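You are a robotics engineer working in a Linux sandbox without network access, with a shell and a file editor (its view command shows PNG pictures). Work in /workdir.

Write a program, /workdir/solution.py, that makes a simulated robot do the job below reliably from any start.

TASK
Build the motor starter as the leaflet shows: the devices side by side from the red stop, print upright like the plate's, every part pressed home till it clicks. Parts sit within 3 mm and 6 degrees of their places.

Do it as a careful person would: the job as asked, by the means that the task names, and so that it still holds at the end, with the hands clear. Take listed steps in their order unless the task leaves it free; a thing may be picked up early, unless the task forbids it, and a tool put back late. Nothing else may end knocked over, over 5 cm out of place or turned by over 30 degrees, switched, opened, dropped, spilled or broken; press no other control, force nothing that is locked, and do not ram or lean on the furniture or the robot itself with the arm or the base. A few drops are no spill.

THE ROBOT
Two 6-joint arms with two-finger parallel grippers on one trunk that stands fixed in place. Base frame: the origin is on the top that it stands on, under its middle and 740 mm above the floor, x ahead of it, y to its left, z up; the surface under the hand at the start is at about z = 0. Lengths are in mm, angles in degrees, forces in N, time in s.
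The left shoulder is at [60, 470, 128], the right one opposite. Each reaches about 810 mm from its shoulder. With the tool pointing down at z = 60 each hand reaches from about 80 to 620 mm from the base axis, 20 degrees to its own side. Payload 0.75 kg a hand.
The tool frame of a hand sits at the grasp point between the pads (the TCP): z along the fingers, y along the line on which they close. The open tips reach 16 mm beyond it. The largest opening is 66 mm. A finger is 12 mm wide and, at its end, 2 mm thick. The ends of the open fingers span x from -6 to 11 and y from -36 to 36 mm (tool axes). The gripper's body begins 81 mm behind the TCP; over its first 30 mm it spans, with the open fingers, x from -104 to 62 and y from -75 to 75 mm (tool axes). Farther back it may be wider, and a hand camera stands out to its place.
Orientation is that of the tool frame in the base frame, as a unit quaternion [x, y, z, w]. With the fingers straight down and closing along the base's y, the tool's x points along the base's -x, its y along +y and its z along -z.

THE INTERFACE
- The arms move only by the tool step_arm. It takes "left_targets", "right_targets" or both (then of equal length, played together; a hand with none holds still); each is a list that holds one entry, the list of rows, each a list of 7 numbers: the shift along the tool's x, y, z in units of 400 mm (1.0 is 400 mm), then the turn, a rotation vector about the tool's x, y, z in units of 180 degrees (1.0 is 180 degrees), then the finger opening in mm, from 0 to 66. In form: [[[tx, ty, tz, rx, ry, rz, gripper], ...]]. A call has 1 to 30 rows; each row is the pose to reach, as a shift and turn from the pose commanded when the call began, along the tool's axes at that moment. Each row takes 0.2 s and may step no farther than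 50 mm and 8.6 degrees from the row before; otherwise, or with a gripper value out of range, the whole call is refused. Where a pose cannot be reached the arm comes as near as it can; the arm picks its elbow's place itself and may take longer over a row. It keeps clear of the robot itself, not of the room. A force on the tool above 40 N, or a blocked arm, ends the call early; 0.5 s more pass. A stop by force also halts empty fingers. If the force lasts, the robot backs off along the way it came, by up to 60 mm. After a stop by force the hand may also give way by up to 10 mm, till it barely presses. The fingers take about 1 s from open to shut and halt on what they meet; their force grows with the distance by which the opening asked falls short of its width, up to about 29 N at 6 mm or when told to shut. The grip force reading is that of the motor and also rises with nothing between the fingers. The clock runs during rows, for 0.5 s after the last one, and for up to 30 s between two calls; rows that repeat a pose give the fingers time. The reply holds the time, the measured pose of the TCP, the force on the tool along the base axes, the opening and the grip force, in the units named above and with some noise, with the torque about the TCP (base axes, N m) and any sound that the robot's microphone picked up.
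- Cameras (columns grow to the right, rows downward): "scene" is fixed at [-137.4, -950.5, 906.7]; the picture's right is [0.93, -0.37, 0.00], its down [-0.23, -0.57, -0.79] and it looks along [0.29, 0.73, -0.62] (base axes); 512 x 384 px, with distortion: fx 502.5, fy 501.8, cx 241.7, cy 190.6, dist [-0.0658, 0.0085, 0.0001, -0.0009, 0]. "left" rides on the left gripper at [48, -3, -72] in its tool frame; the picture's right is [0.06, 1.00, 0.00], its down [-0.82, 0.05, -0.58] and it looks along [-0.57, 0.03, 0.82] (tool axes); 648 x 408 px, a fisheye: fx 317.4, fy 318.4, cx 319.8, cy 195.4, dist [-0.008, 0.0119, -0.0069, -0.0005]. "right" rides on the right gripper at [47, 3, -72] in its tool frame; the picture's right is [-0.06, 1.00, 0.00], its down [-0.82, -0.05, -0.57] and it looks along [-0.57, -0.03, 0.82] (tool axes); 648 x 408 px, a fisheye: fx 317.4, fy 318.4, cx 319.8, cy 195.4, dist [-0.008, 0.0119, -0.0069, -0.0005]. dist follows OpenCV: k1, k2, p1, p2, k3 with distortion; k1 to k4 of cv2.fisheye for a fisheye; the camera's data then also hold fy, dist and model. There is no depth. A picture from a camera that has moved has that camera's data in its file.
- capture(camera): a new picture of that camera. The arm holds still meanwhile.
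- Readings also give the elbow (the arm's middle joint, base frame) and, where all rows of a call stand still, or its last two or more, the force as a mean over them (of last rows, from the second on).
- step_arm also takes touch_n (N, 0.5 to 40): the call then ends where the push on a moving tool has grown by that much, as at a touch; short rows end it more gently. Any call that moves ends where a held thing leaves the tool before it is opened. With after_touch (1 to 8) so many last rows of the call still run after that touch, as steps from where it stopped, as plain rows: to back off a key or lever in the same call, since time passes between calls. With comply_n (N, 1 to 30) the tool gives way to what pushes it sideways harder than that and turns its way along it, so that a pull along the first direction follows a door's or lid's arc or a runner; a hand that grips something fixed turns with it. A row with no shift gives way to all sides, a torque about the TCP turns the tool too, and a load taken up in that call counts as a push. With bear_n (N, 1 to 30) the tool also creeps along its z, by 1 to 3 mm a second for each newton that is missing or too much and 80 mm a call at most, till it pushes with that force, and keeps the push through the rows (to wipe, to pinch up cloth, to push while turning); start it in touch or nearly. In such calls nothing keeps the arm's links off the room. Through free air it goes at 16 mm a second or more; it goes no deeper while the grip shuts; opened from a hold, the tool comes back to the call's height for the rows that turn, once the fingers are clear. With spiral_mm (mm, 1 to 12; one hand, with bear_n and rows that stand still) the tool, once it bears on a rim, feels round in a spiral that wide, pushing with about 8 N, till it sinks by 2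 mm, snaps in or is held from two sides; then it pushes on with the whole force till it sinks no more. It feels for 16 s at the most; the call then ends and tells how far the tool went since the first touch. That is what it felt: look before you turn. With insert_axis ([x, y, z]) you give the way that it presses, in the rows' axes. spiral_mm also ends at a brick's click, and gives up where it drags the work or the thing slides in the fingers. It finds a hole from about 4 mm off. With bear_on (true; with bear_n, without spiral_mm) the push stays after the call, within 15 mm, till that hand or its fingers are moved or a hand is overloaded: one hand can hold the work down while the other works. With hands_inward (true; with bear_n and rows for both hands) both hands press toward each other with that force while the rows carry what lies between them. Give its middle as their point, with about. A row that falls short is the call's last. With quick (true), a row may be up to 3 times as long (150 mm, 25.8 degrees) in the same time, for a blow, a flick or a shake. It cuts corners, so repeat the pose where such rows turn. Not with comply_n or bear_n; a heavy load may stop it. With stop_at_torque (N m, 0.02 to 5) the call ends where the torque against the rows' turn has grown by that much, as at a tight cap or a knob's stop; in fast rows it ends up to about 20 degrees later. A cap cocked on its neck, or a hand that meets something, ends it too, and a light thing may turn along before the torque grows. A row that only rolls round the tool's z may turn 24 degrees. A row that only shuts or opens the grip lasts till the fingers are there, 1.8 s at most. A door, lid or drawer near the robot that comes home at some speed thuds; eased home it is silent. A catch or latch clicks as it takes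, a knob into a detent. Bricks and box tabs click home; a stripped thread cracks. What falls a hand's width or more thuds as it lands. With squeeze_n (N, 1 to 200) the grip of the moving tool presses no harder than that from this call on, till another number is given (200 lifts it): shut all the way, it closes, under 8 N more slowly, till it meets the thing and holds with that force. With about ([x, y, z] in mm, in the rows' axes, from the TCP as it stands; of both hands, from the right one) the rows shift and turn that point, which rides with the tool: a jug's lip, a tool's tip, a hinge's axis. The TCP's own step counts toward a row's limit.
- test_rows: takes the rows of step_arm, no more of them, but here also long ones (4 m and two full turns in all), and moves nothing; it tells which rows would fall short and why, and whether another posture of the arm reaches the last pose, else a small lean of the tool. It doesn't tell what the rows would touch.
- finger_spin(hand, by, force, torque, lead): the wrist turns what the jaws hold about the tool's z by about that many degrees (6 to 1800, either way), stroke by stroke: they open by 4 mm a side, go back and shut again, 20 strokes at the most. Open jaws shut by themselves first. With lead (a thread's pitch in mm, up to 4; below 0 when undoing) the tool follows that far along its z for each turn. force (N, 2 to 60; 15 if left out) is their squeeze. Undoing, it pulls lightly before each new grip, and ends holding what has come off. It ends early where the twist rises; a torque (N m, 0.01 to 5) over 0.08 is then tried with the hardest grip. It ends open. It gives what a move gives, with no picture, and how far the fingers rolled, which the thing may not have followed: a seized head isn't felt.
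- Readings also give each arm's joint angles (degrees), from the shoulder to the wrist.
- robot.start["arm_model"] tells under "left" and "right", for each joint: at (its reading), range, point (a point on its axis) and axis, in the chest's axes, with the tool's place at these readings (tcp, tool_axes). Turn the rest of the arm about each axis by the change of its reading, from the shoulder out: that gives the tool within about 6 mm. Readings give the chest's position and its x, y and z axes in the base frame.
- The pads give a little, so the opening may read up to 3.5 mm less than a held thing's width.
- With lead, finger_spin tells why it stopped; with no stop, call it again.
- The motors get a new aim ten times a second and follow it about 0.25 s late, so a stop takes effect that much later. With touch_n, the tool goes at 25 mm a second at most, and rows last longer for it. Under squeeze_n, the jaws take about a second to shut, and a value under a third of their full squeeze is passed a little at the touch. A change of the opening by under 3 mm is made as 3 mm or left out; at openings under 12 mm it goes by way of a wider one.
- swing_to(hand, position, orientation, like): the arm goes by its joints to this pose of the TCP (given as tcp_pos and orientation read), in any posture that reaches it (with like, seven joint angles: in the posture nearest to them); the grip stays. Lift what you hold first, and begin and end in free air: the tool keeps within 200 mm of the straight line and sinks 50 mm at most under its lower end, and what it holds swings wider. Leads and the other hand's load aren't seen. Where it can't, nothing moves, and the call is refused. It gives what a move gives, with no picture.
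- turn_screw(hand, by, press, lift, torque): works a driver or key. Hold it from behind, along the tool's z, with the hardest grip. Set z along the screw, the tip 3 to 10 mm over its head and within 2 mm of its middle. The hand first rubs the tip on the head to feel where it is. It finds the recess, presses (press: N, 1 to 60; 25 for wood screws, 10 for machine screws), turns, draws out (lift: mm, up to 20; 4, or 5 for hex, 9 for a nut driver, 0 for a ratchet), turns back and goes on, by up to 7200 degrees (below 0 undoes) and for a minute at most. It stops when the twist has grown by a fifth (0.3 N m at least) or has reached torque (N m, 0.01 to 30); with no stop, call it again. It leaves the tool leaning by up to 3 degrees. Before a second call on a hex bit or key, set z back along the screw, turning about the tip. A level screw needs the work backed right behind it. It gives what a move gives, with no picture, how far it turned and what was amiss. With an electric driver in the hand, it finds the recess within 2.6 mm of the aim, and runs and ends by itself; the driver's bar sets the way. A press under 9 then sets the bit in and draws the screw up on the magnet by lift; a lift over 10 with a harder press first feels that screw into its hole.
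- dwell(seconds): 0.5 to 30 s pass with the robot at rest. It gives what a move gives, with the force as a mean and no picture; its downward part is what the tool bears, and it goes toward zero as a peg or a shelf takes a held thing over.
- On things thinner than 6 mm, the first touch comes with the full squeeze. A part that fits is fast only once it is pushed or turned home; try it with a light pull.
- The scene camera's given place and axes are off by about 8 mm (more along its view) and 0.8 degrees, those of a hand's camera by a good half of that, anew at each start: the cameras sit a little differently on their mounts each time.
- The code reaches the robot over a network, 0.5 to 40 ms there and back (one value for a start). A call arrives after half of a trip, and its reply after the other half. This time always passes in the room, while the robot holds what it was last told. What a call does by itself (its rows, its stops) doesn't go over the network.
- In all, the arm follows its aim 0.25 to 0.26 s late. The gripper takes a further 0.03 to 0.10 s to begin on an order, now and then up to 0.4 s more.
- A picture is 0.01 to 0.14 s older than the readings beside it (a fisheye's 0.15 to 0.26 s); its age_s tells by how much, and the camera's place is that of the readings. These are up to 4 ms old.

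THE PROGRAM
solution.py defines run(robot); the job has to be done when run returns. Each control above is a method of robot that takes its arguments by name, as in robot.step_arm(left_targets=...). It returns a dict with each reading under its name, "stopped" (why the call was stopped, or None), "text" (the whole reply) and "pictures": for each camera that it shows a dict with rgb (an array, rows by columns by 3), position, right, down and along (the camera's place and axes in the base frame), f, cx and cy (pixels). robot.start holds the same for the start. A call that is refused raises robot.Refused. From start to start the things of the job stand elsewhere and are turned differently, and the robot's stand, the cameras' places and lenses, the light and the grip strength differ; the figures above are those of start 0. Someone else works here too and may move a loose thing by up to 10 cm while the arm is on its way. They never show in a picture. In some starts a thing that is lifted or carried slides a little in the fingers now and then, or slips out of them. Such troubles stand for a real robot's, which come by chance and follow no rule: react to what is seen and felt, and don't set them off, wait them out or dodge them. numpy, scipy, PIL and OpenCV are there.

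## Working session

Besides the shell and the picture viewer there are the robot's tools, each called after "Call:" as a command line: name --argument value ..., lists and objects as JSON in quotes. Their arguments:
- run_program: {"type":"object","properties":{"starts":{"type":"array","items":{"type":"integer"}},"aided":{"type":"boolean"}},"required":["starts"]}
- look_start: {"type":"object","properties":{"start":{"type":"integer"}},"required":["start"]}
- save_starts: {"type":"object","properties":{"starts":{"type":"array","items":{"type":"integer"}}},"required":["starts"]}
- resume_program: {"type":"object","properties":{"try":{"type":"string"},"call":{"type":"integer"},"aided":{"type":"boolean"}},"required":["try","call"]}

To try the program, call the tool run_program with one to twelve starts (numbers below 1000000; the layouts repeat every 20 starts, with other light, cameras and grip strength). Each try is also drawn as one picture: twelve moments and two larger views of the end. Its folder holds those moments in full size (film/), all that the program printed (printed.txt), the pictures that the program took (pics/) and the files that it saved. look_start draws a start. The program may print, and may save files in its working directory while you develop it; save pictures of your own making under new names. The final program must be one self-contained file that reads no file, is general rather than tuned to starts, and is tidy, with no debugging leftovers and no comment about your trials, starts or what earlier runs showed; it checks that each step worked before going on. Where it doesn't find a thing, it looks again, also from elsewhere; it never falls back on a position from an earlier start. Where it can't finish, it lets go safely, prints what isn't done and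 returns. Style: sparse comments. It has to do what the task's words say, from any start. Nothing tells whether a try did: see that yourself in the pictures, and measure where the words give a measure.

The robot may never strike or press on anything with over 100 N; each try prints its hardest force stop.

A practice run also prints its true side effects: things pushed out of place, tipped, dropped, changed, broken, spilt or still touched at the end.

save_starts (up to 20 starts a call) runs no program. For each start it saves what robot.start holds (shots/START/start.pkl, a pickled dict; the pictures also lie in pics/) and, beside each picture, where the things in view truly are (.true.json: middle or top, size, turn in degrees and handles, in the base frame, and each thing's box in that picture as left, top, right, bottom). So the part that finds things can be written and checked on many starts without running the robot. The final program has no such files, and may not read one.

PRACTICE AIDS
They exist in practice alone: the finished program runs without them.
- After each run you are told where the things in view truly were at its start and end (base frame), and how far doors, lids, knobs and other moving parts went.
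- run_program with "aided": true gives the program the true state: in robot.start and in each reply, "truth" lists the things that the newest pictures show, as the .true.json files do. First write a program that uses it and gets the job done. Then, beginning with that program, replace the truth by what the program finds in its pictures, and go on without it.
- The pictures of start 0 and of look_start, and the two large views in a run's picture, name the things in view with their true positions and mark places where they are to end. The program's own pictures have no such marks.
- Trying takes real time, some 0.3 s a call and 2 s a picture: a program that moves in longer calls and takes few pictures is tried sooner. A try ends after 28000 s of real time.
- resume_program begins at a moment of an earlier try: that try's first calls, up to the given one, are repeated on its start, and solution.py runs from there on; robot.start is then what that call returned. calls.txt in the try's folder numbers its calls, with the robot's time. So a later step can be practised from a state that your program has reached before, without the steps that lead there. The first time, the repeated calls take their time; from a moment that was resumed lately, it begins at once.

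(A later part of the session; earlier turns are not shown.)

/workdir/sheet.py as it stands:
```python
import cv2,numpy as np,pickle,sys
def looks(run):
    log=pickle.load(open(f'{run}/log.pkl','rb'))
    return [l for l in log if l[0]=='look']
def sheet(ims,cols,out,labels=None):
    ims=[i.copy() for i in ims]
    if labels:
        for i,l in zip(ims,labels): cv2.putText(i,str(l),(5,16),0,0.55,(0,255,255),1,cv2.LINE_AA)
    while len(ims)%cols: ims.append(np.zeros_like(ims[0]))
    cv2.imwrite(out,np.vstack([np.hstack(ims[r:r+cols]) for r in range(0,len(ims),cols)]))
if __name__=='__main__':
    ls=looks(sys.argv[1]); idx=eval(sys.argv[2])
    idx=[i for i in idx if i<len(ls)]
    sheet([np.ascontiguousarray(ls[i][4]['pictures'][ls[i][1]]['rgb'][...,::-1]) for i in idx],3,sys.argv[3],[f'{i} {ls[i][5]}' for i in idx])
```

View /workdir/tmp/a.png

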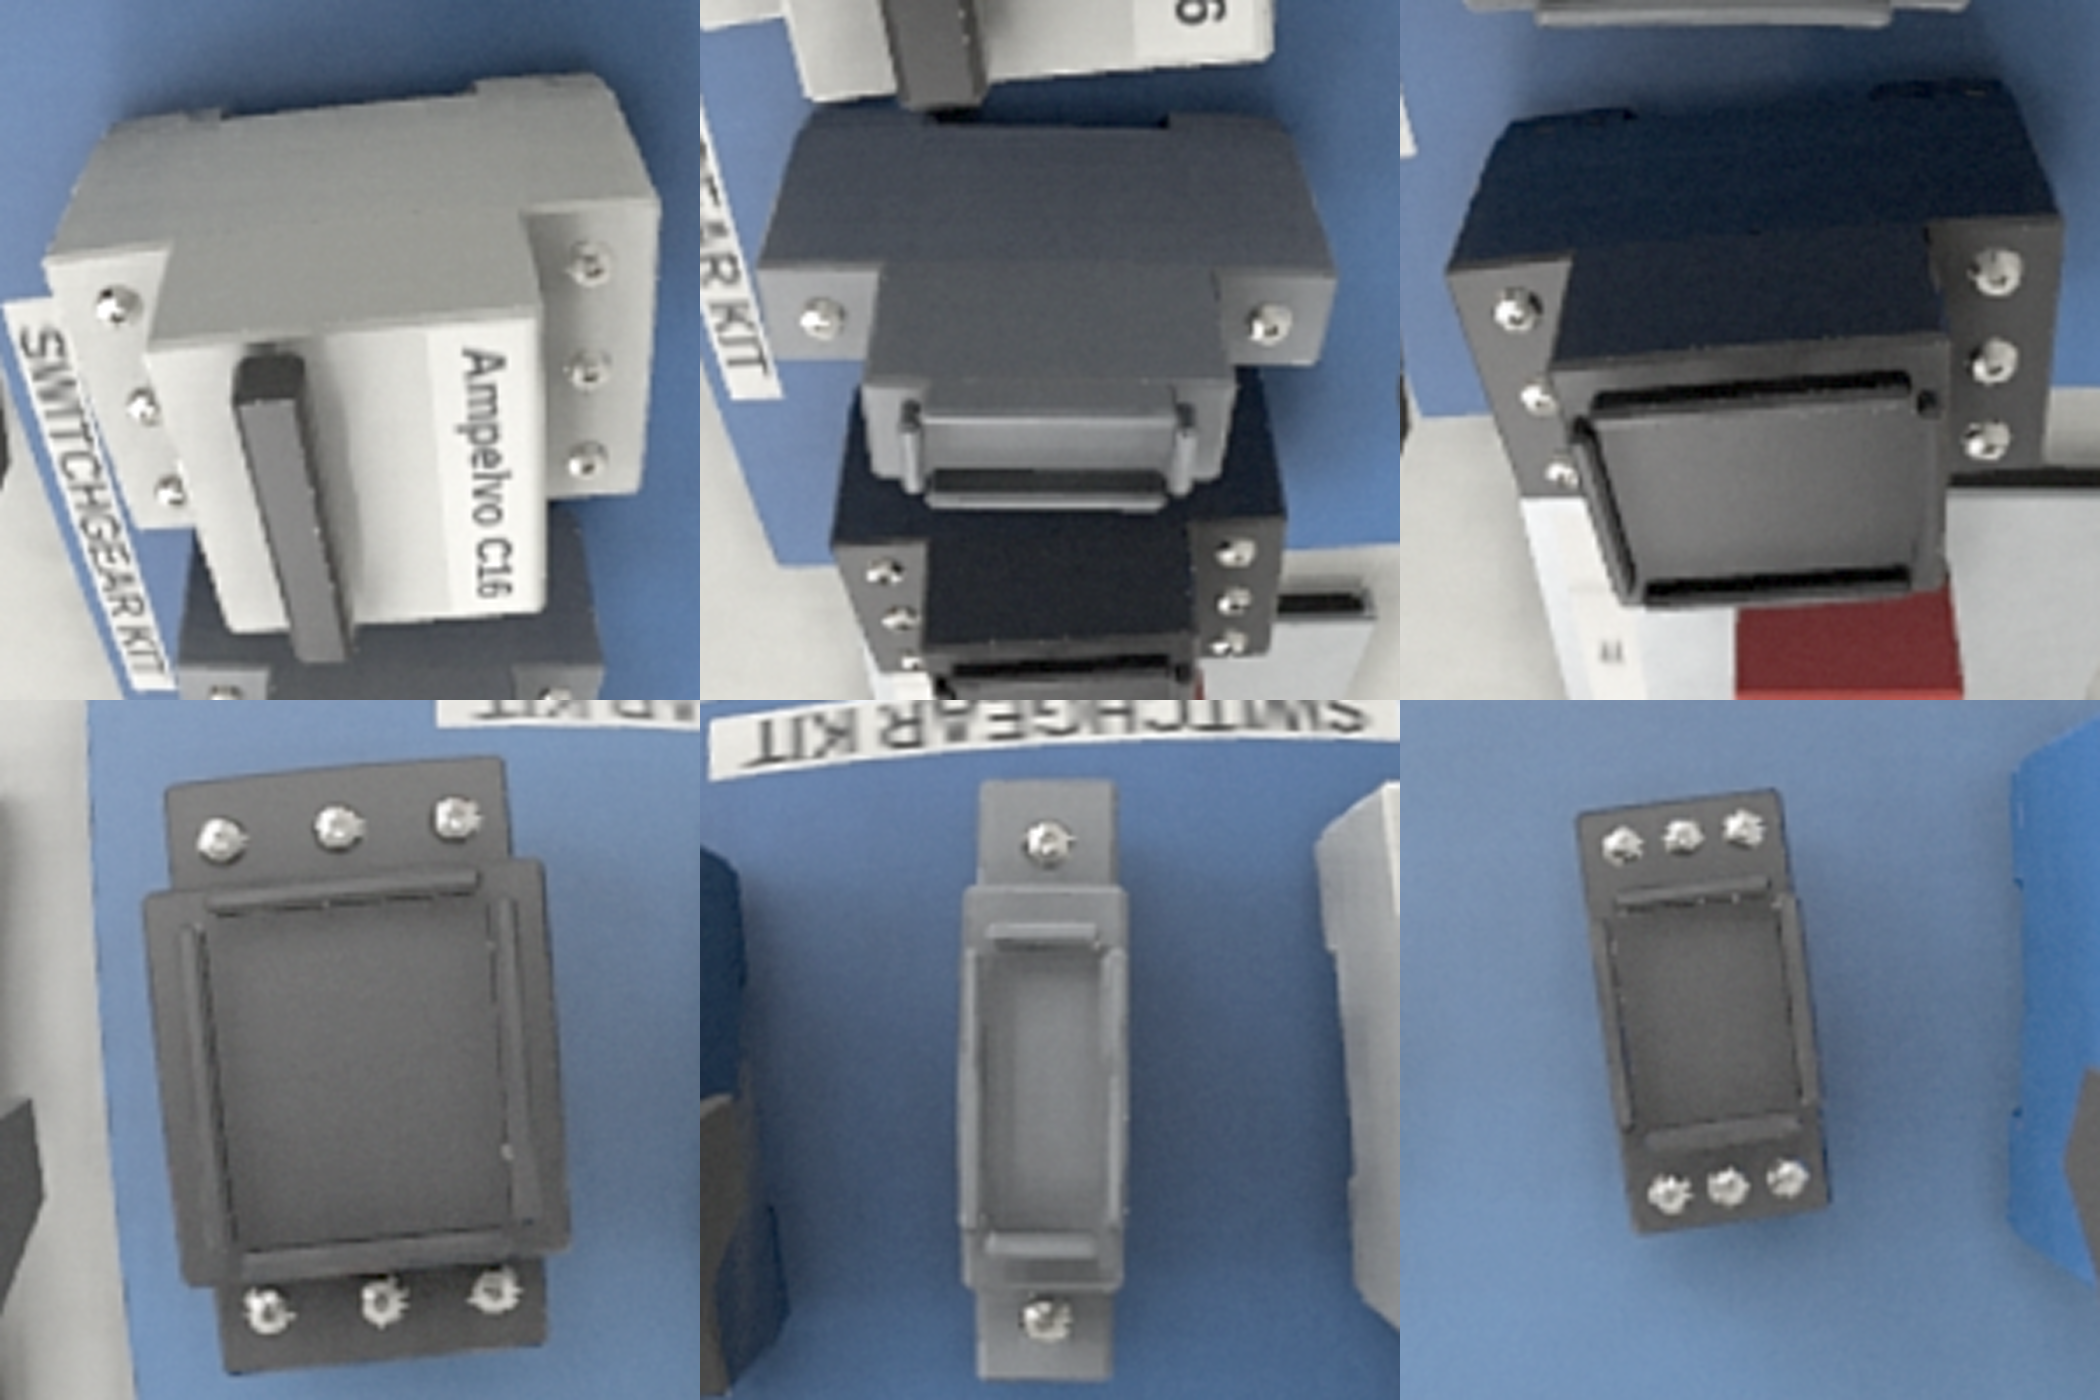

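View /workdir/tmp/b.png

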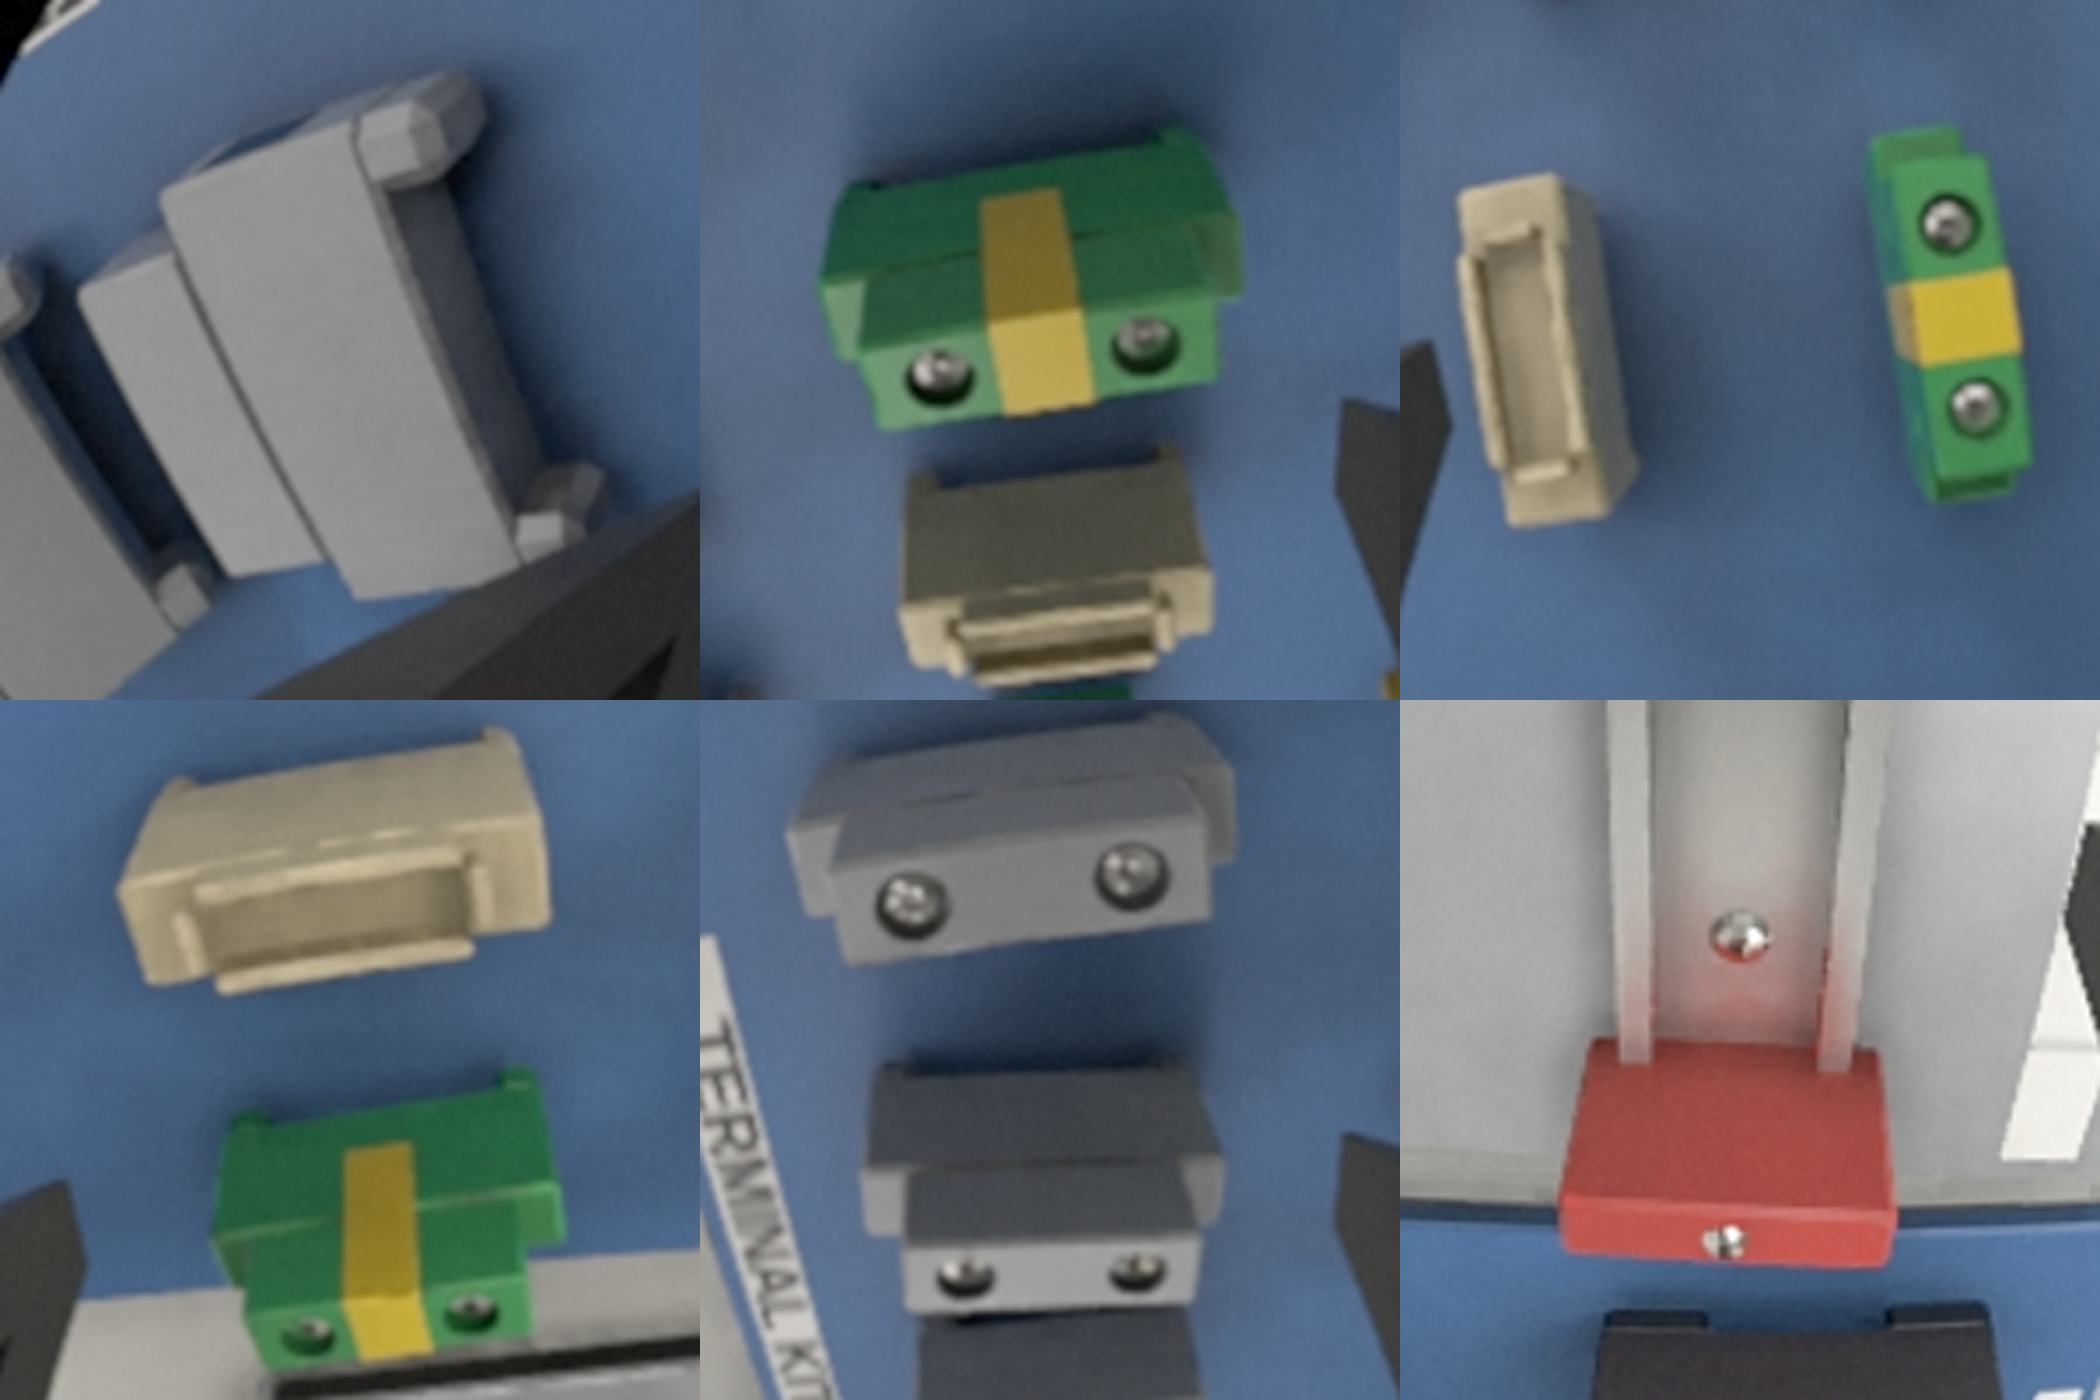

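```bash
cd /workdir; python3 -c "
import cv2,numpy as np
from sheet import *
ls=looks('runs/004_start18')
def c(i,x0,y0,x1,y1,g=0.5,k=3):
    im=ls[i][4]['pictures'][ls[i][1]]['rgb'][y0:y1,x0:x1,::-1]
    im=(255*(im/255.)**g).astype(np.uint8)
    im=cv2.resize(im,None,fx=k,fy=k,interpolation=cv2.INTER_CUBIC)
    for x in range((x0//20+1)*20,x1,20):
        cv2.putText(im,str(x),((x-x0)*k-10,12),0,0.4,(0,0,255));
        for y in range((y0//20+1)*20,y1,20): cv2.circle(im,((x-x0)*k+1,(y-y0)*k+1),1,(0,255,255),-1)
    for y in range((y0//20+1)*20,y1,20): cv2.putText(im,str(y),(0,(y-y0)*k+4),0,0.4,(0,0,255))
    return im
sheet([c(5,0,110,648,408),c(8,0,110,648,408)],1,'tmp/a.png')
"
```

```text
(no output)
```

View /workdir/tmp/a.png

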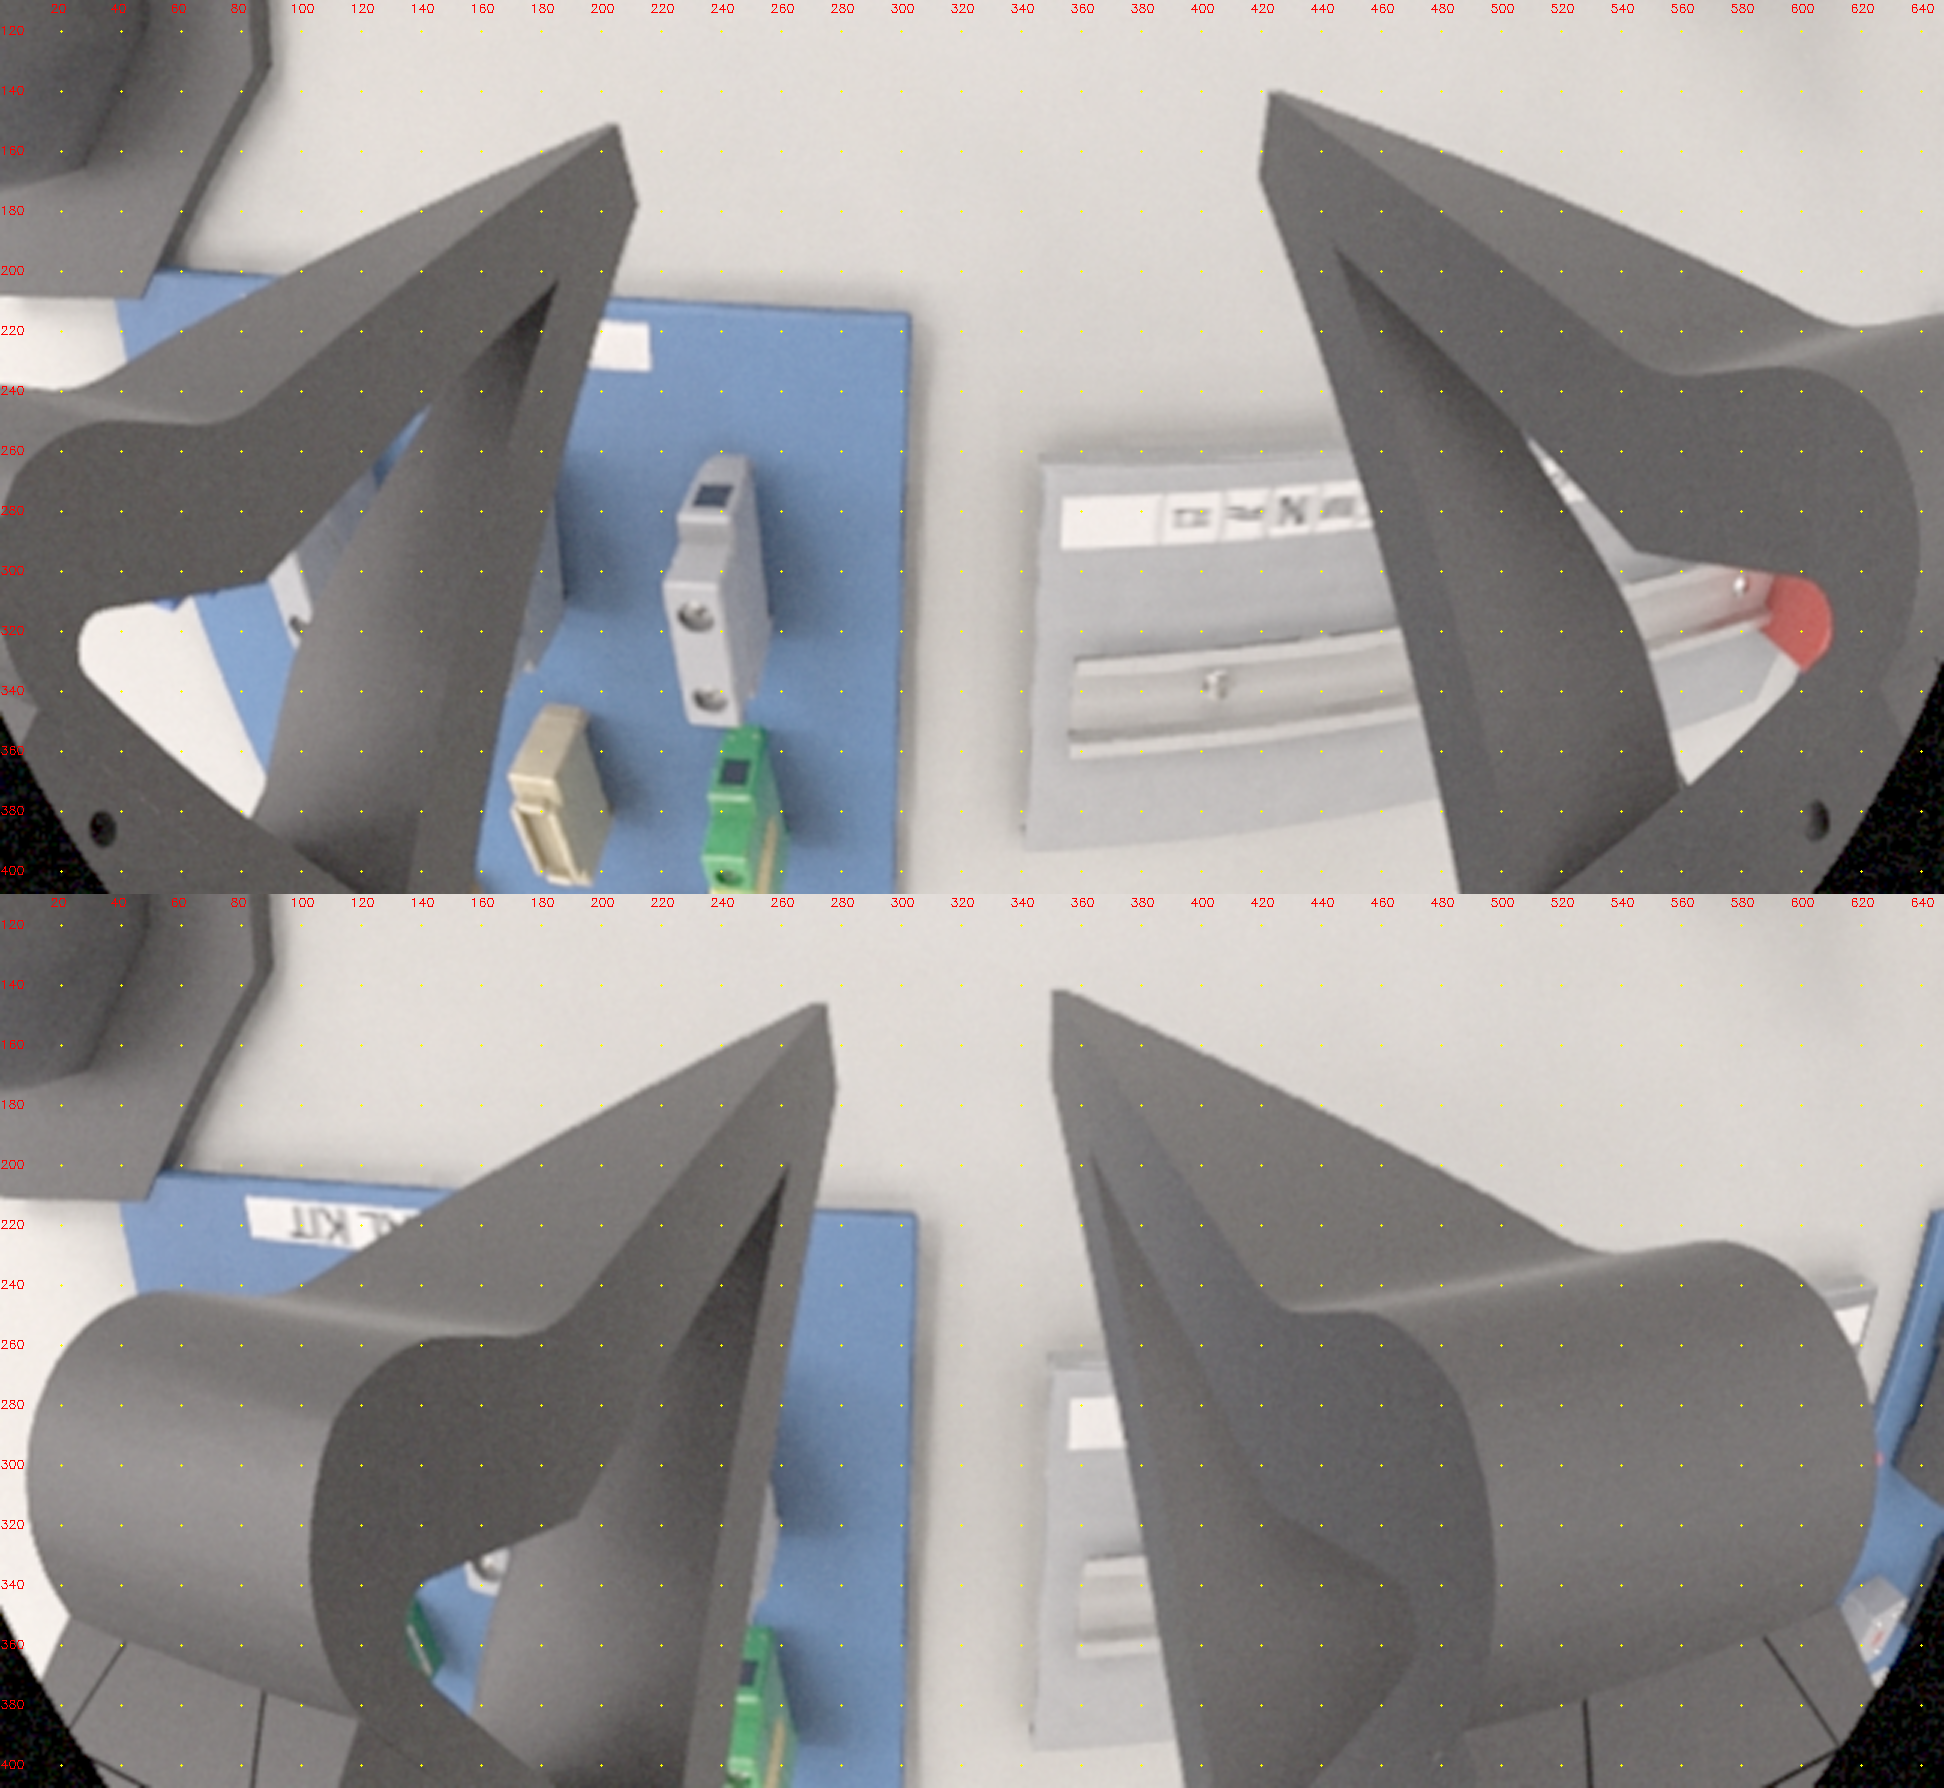

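```bash
cd /workdir; cat > tri.py <<'EOF'
import numpy as np, cv2
from sheet import looks
from scipy.spatial.transform import Rotation as Rot
from scipy.optimize import least_squares
np.set_printoptions(precision=2,suppress=True)
ls=looks('runs/004_start18')
rep=ls[5][4]; pic=rep['pictures']['right']
Rt=Rot.from_quat(rep['right_orientation']).as_matrix(); p=np.array(rep['right_tcp_pos'])
Rc=Rt.T@np.c_[pic['right'],pic['down'],pic['along']]; pc=Rt.T@(pic['position']-p)
print(Rc,pc)
K=np.array([[pic['f'],0,pic['cx']],[0,pic['fy'],pic['cy']],[0,0,1]])
def proj(P):
    return cv2.fisheye.projectPoints(np.array(P,float).reshape(-1,1,3),np.zeros(3),np.zeros(3),K,pic['dist'])[0].reshape(-1,2)
obs={'A':[(205.3,151.3),(423.3,140.7),(275.7,146.3),(350.7,142)],'B':[(212.3,178),(419.7,169),(279,174.3),(350.3,171)],
'C':[(186,203),(445.7,192.7),(263.3,199.3),(363.3,195.3)],'D':[(88.3,304),(545.7,293.7),(193.3,317.7),(424,315.3)],
'E':[(26.7,239.3),(610,218.3),(98.3,242.7),(530,228.7)]}
def f(x):
    r=[]
    R2=Rot.from_rotvec(x[:3],degrees=True).as_matrix()@Rc
    for i,(k,o) in enumerate(obs.items()):
        a=x[4+3*i:7+3*i]
        P=np.array([[a[0],s*(g/2+a[1]),a[2]] for g in (66,22) for s in (-1,1)])
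        r+=list((proj((P-pc-[0,x[3],0])@R2)-np.array(o)+0.33).ravel())
    return np.r_[r,x[:3]]
s=least_squares(f,np.r_[0,0,0,0,[0,0,0]*5]); print(s.x[:4],s.x[4:].reshape(-1,3),s.fun)
import pickle
for i in range(20):
    d=pickle.load(open(f'shots/{i}/start.pkl','rb'))
    for side in ('left','right'):
        pic=d['pictures'][side];Rt=Rot.from_quat(d[side+'_orientation']).as_matrix(); p=np.array(d[side+'_tcp_pos'])
        print(side,Rt.T@(pic['position']-p),Rt.T@pic['right'],Rt.T@pic['along'],end='  ')
    print()
EOF
python3 tri.py
```

```text
Traceback (most recent call last):
  File "/workdir/tri.py", line 8, in <module>
    Rt=Rot.from_quat(rep['right_orientation']).as_matrix(); p=np.array(rep['right_tcp_pos'])
                     ~~~^^^^^^^^^^^^^^^^^^^^^
KeyError: 'right_orientation'
```

```bash
cd /workdir; python3 -c "
from sheet import looks
ls=looks('runs/004_start18')
r=ls[5][4]
print({k:v for k,v in r.items() if k not in('pictures','truth')})
print({k:v for k,v in r['pictures']['right'].items() if k!='rgb'})
"
cat > sheet.py <<'EOF'
import cv2,numpy as np,pickle,sys
def looks(run):
    log=pickle.load(open(f'{run}/log.pkl','rb'))
    out=[];last={}
    for l in log:
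        if l[0]=='look':
            r=dict(last); r.update(l[4]); out.append(l[:4]+(r,)+l[5:])
        else: last=l[4]
    return out
def sheet(ims,cols,out,labels=None):
    ims=[i.copy() for i in ims]
    if labels:
        for i,l in zip(ims,labels): cv2.putText(i,str(l),(5,16),0,0.55,(0,255,255),1,cv2.LINE_AA)
    while len(ims)%cols: ims.append(np.zeros_like(ims[0]))
    cv2.imwrite(out,np.vstack([np.hstack(ims[r:r+cols]) for r in range(0,len(ims),cols)]))
if __name__=='__main__':
    ls=looks(sys.argv[1]); idx=eval(sys.argv[2])
    idx=[i for i in idx if i<len(ls)]
    sheet([np.ascontiguousarray(ls[i][4]['pictures'][ls[i][1]]['rgb'][...,::-1]) for i in idx],3,sys.argv[3],[f'{i} {ls[i][5]}' for i in idx])
EOF
python3 tri.py
```

```text
{'stopped': None, 'text': 'taken', 'taken': ''}
{'position': array([ 100.4, -198.9,  206. ]), 'right': array([ 0.0503,  0.9987, -0.0017]), 'down': array([ 0.9603, -0.0479,  0.275 ]), 'along': array([ 0.2745, -0.0154, -0.9615]), 'f': 317.4, 'cx': 319.8, 'cy': 195.4, 'fy': 318.4, 'dist': array([-0.008 ,  0.0119, -0.0069, -0.0005]), 'model': 'fisheye', 'age_s': 0.169}
[[-0.06 -0.82 -0.57]
 [ 1.   -0.05 -0.03]
 [-0.   -0.57  0.82]] [ 48.33   2.25 -71.7 ]
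[-0.13  0.   -0.7   1.47] [[  8.39  -0.08  11.34]
 [ -1.37  -0.07  11.46]
 [  2.19   1.71  -6.68]
 [  9.97   5.91 -47.44]
 [ 18.1   24.62 -39.93]] [ 0.14 -0.42  0.2   0.35 -0.1  -0.42 -0.08  0.47  0.   -0.22  0.15  0.06
  0.34 -0.09  0.23  0.21 -0.33 -0.38 -0.32 -0.35  0.24  0.32  0.25  0.37
 -0.64  0.71 -0.37  0.18  0.37  0.43  0.21 -1.16  1.11 -0.16  0.77  0.23
 -1.11  0.16 -0.83 -0.21 -0.13  0.   -0.7 ]
left [ 47.8   -4.04 -72.11] [ 0.06  1.   -0.  ] [-0.58  0.04  0.82]  right [ 46.17   3.21 -71.83] [-0.06  1.   -0.  ] [-0.57 -0.03  0.82]  
left [ 46.1   -1.85 -70.68] [ 0.06  1.   -0.  ] [-0.57  0.04  0.82]  right [ 48.6    2.16 -71.27] [-0.06  1.   -0.  ] [-0.57 -0.03  0.82]  
left [ 46.7   -2.97 -72.3 ] [0.06 1.   0.  ] [-0.57  0.03  0.82]  right [ 48.18   3.59 -71.81] [-0.06  1.    0.  ] [-0.57 -0.03  0.82]  
left [ 46.92  -1.69 -72.17] [ 0.06  1.   -0.  ] [-0.57  0.03  0.82]  right [ 48.29   2.38 -71.87] [-0.06  1.   -0.  ] [-0.57 -0.03  0.82]  
left [ 47.27  -2.32 -70.68] [ 0.06  1.   -0.  ] [-0.57  0.03  0.82]  right [ 47.49   1.84 -71.49] [-0.06  1.   -0.  ] [-0.57 -0.03  0.82]  
left [ 48.4   -3.17 -72.18] [0.06 1.   0.  ] [-0.57  0.03  0.82]  right [ 46.74   2.13 -71.7 ] [-0.06  1.   -0.  ] [-0.57 -0.03  0.82]  
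left [ 47.05  -4.22 -72.21] [ 0.06  1.   -0.  ] [-0.57  0.04  0.82]  right [ 46.91   3.88 -71.66] [-0.06  1.   -0.  ] [-0.58 -0.03  0.82]  
left [ 48.22  -3.28 -72.07] [0.06 1.   0.  ] [-0.57  0.03  0.82]  right [ 46.64   2.19 -71.71] [-0.06  1.    0.  ] [-0.57 -0.04  0.82]  
left [ 48.51  -2.47 -72.16] [ 0.06  1.   -0.  ] [-0.57  0.03  0.82]  right [ 47.3    1.44 -71.69] [-0.06  1.   -0.  ] [-0.58 -0.03  0.82]  
left [ 46.75  -2.11 -72.1 ] [ 0.06  1.   -0.  ] [-0.57  0.04  0.82]  right [ 48.83   3.34 -71.68] [-0.06  1.   -0.  ] [-0.57 -0.03  0.82]  
left [ 47.85  -2.48 -72.08] [0.06 1.   0.  ] [-0.57  0.03  0.82]  right [ 47.53   1.73 -71.69] [-0.06  1.    0.  ] [-0.57 -0.04  0.82]  
left [ 48.34  -2.18 -71.87] [ 0.06  1.   -0.  ] [-0.57  0.04  0.82]  right [ 47.89   1.73 -71.78] [-0.06  1.   -0.  ] [-0.58 -0.03  0.82]  
left [ 47.96  -1.88 -71.86] [ 0.06  1.   -0.  ] [-0.57  0.04  0.82]  right [ 47.69   1.47 -71.87] [-0.06  1.   -0.  ] [-0.57 -0.03  0.82]  
left [ 48.01  -2.57 -72.37] [0.06 1.   0.  ] [-0.57  0.03  0.82]  right [ 46.16   1.57 -69.6 ] [-0.06  1.   -0.  ] [-0.57 -0.03  0.82]  
left [ 48.15  -2.17 -72.27] [0.06 1.   0.  ] [-0.57  0.03  0.82]  right [ 47.49   1.97 -71.89] [-0.06  1.   -0.  ] [-0.57 -0.03  0.82]  
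left [ 47.94  -3.23 -71.9 ] [ 0.06  1.   -0.  ] [-0.57  0.04  0.82]  right [ 46.49   2.51 -71.8 ] [-0.06  1.   -0.  ] [-0.57 -0.03  0.82]  
left [ 48.15  -1.82 -71.86] [0.06 1.   0.  ] [-0.57  0.03  0.82]  right [ 47.98   1.88 -71.58] [-0.06  1.    0.  ] [-0.57 -0.04  0.82]  
left [ 46.59  -3.17 -71.91] [ 0.06  1.   -0.  ] [-0.57  0.04  0.82]  right [ 47.58   3.58 -71.81] [-0.06  1.   -0.  ] [-0.57 -0.03  0.82]  
left [ 47.16  -2.07 -72.07] [ 0.06  1.   -0.  ] [-0.57  0.04  0.82]  right [ 48.53   2.35 -71.49] [-0.06  1.   -0.  ] [-0.58 -0.03  0.82]  
left [ 48.5   -2.72 -72.06] [ 0.06  1.   -0.  ] [-0.57  0.03  0.82]  right [ 46.9    1.63 -71.68] [-0.06  1.   -0.  ] [-0.57 -0.03  0.82]  
```

```bash
cd /workdir; python3 -c "
import numpy as np
from sheet import looks
from scipy.spatial.transform import Rotation as Rot
np.set_printoptions(precision=2,suppress=True)
ls=looks('runs/003_start3')
for l in ls[::3]:
    side=l[1];d=l[4];pic=d['pictures'][side];Rt=Rot.from_quat(d[side+'_orientation']).as_matrix(); p=np.array(d[side+'_tcp_pos'])
    Rc=Rt.T@np.c_[pic['right'],pic['down'],pic['along']]
    print(side,l[5],Rt.T@(pic['position']-p),Rot.from_matrix(Rc).as_rotvec(degrees=True),d[side+'_joint angles'])
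"

```

```text
left br_0_24 [ 47.41  -1.94 -72.05] [-28.11 -26.48  83.69] [25.8, -4.1, 0.0, 120.0, 10.3, 85.5, 22.5]
left ax_0_24 [ 47.38  -2.06 -72.18] [-28.15 -26.37  83.71] [31.6, 29.1, 0.0, 73.3, 12.8, 98.4, 31.2]
left br_0_-12 [ 46.96  -2.04 -71.92] [-28.1  -26.41  83.66] [48.8, -32.5, 0.0, 142.0, -9.8, 62.0, 52.7]
left ax_0_-12 [ 47.14  -1.79 -72.17] [-28.11 -26.36  83.67] [48.0, 1.2, 0.0, 111.9, -10.1, 59.4, 52.7]
left br_-90_-15 [ 48.07  -2.64 -72.25] [-28.05 -26.43  83.64] [15.0, -28.4, 0.0, 140.2, 16.3, 64.5, -81.7]
left ax_-90_-15 [ 48.33  -2.39 -72.28] [-28.04 -26.42  83.68] [24.7, 3.2, 0.0, 109.5, 15.7, 62.2, -71.9]
left br_90_-15 [ 46.59  -2.95 -72.  ] [-28.09 -26.38  83.69] [49.7, -9.2, 0.0, 123.2, -9.7, 77.0, 142.7]
left ax_90_-15 [ 46.6   -2.73 -72.16] [-28.1  -26.55  83.66] [48.7, 27.7, 0.0, 73.5, -9.7, 90.5, 139.5]
left br_90_24 [ 46.77  -2.83 -72.49] [-28.03 -26.49  83.65] [11.7, -27.9, 0.0, 141.9, 26.8, 62.9, 89.9]
left ax_90_24 [ 46.73  -3.09 -72.46] [-28.12 -26.44  83.73] [26.5, 5.0, 0.0, 109.2, 26.0, 57.6, 103.9]
left plL100_0_24 [ 47.46  -1.93 -72.26] [-28.12 -26.45  83.68] [50.2, 27.0, 0.0, 76.1, 18.4, 92.4, 48.7]
left plL100_90_0 [ 46.8   -3.   -72.12] [-28.09 -26.57  83.68] [60.9, 17.1, 0.0, 89.3, -0.3, 73.6, 150.9]
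right g_0_24 [ 48.89   2.4  -71.24] [-26.96 -28.43  90.16] [35.2, -3.5, 0.0, 124.3, 14.3, 78.4, 29.7]
right es_0_24 [ 48.38   2.49 -71.25] [-26.94 -28.45  90.23] [30.4, 11.1, 0.0, 106.0, 12.5, 83.8, 26.4]
right g_0_-12 [ 48.64   2.6  -71.68] [-26.95 -28.51  90.33] [62.8, -25.6, 0.0, 143.0, -12.6, 56.5, 69.4]
right es_0_-12 [ 48.24   2.3  -71.94] [-26.76 -28.42  90.21] [48.3, -12.1, 0.0, 132.5, -10.7, 51.6, 54.7]
right g_-90_-15 [ 47.41   1.72 -71.38] [-26.89 -28.56  90.18] [58.9, -6.1, 0.0, 125.6, -7.8, 72.3, 151.8]
right es_-90_-15 [ 47.32   1.78 -72.  ] [-26.8  -28.42  90.22] [48.6, 6.1, 0.0, 111.9, -9.9, 73.1, 142.2]
right g_90_-15 [ 47.7    3.9  -71.89] [-26.88 -28.58  90.27] [33.2, -27.9, 0.0, 145.5, 15.9, 54.3, -65.0]
right es_90_-15 [ 47.58   3.97 -71.82] [-26.95 -28.6   90.2 ] [28.5, -9.9, 0.0, 131.1, 17.7, 52.6, -71.6]
right g_90_24 [ 47.71   3.82 -71.73] [-27.02 -28.51  90.26] [62.2, 0.2, 0.0, 119.8, -11.1, 80.5, -23.9]
right es_90_24 [ 47.87   4.12 -71.78] [-26.94 -28.64  90.22] [51.9, 11.0, 0.0, 106.1, -14.6, 81.9, -33.8]
right plR-140_90_0 [ 47.71   3.86 -71.57] [-26.98 -28.62  90.3 ] [58.3, 12.9, 0.0, 103.2, -0.4, 63.4, -31.3]
right plR100_90_0 [ 47.89   3.86 -71.78] [-26.98 -28.48  90.24] [68.6, 59.1, 0.0, 16.1, -0.3, 104.3, -21.6]
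right plR20_0_24 [ 48.26   2.62 -71.1 ] [-26.87 -28.41  90.22] [57.9, 53.0, 0.0, 39.0, 20.3, 100.5, 58.9]
right plR-60_0_-12 [ 48.48   2.59 -71.88] [-26.88 -28.45  90.33] [67.2, 13.9, 0.0, 112.2, -14.8, 49.8, 76.1]
right plR-140_-90_0 [ 47.31   1.65 -71.59] [-26.8  -28.55  90.14] [53.1, 8.8, 0.0, 118.2, 0.0, 51.7, 142.3]
right plR100_-90_0 [ 47.3    1.74 -71.72] [-26.75 -28.53  90.21] [68.5, 52.2, 0.0, 35.8, -0.3, 91.7, 158.2]
```

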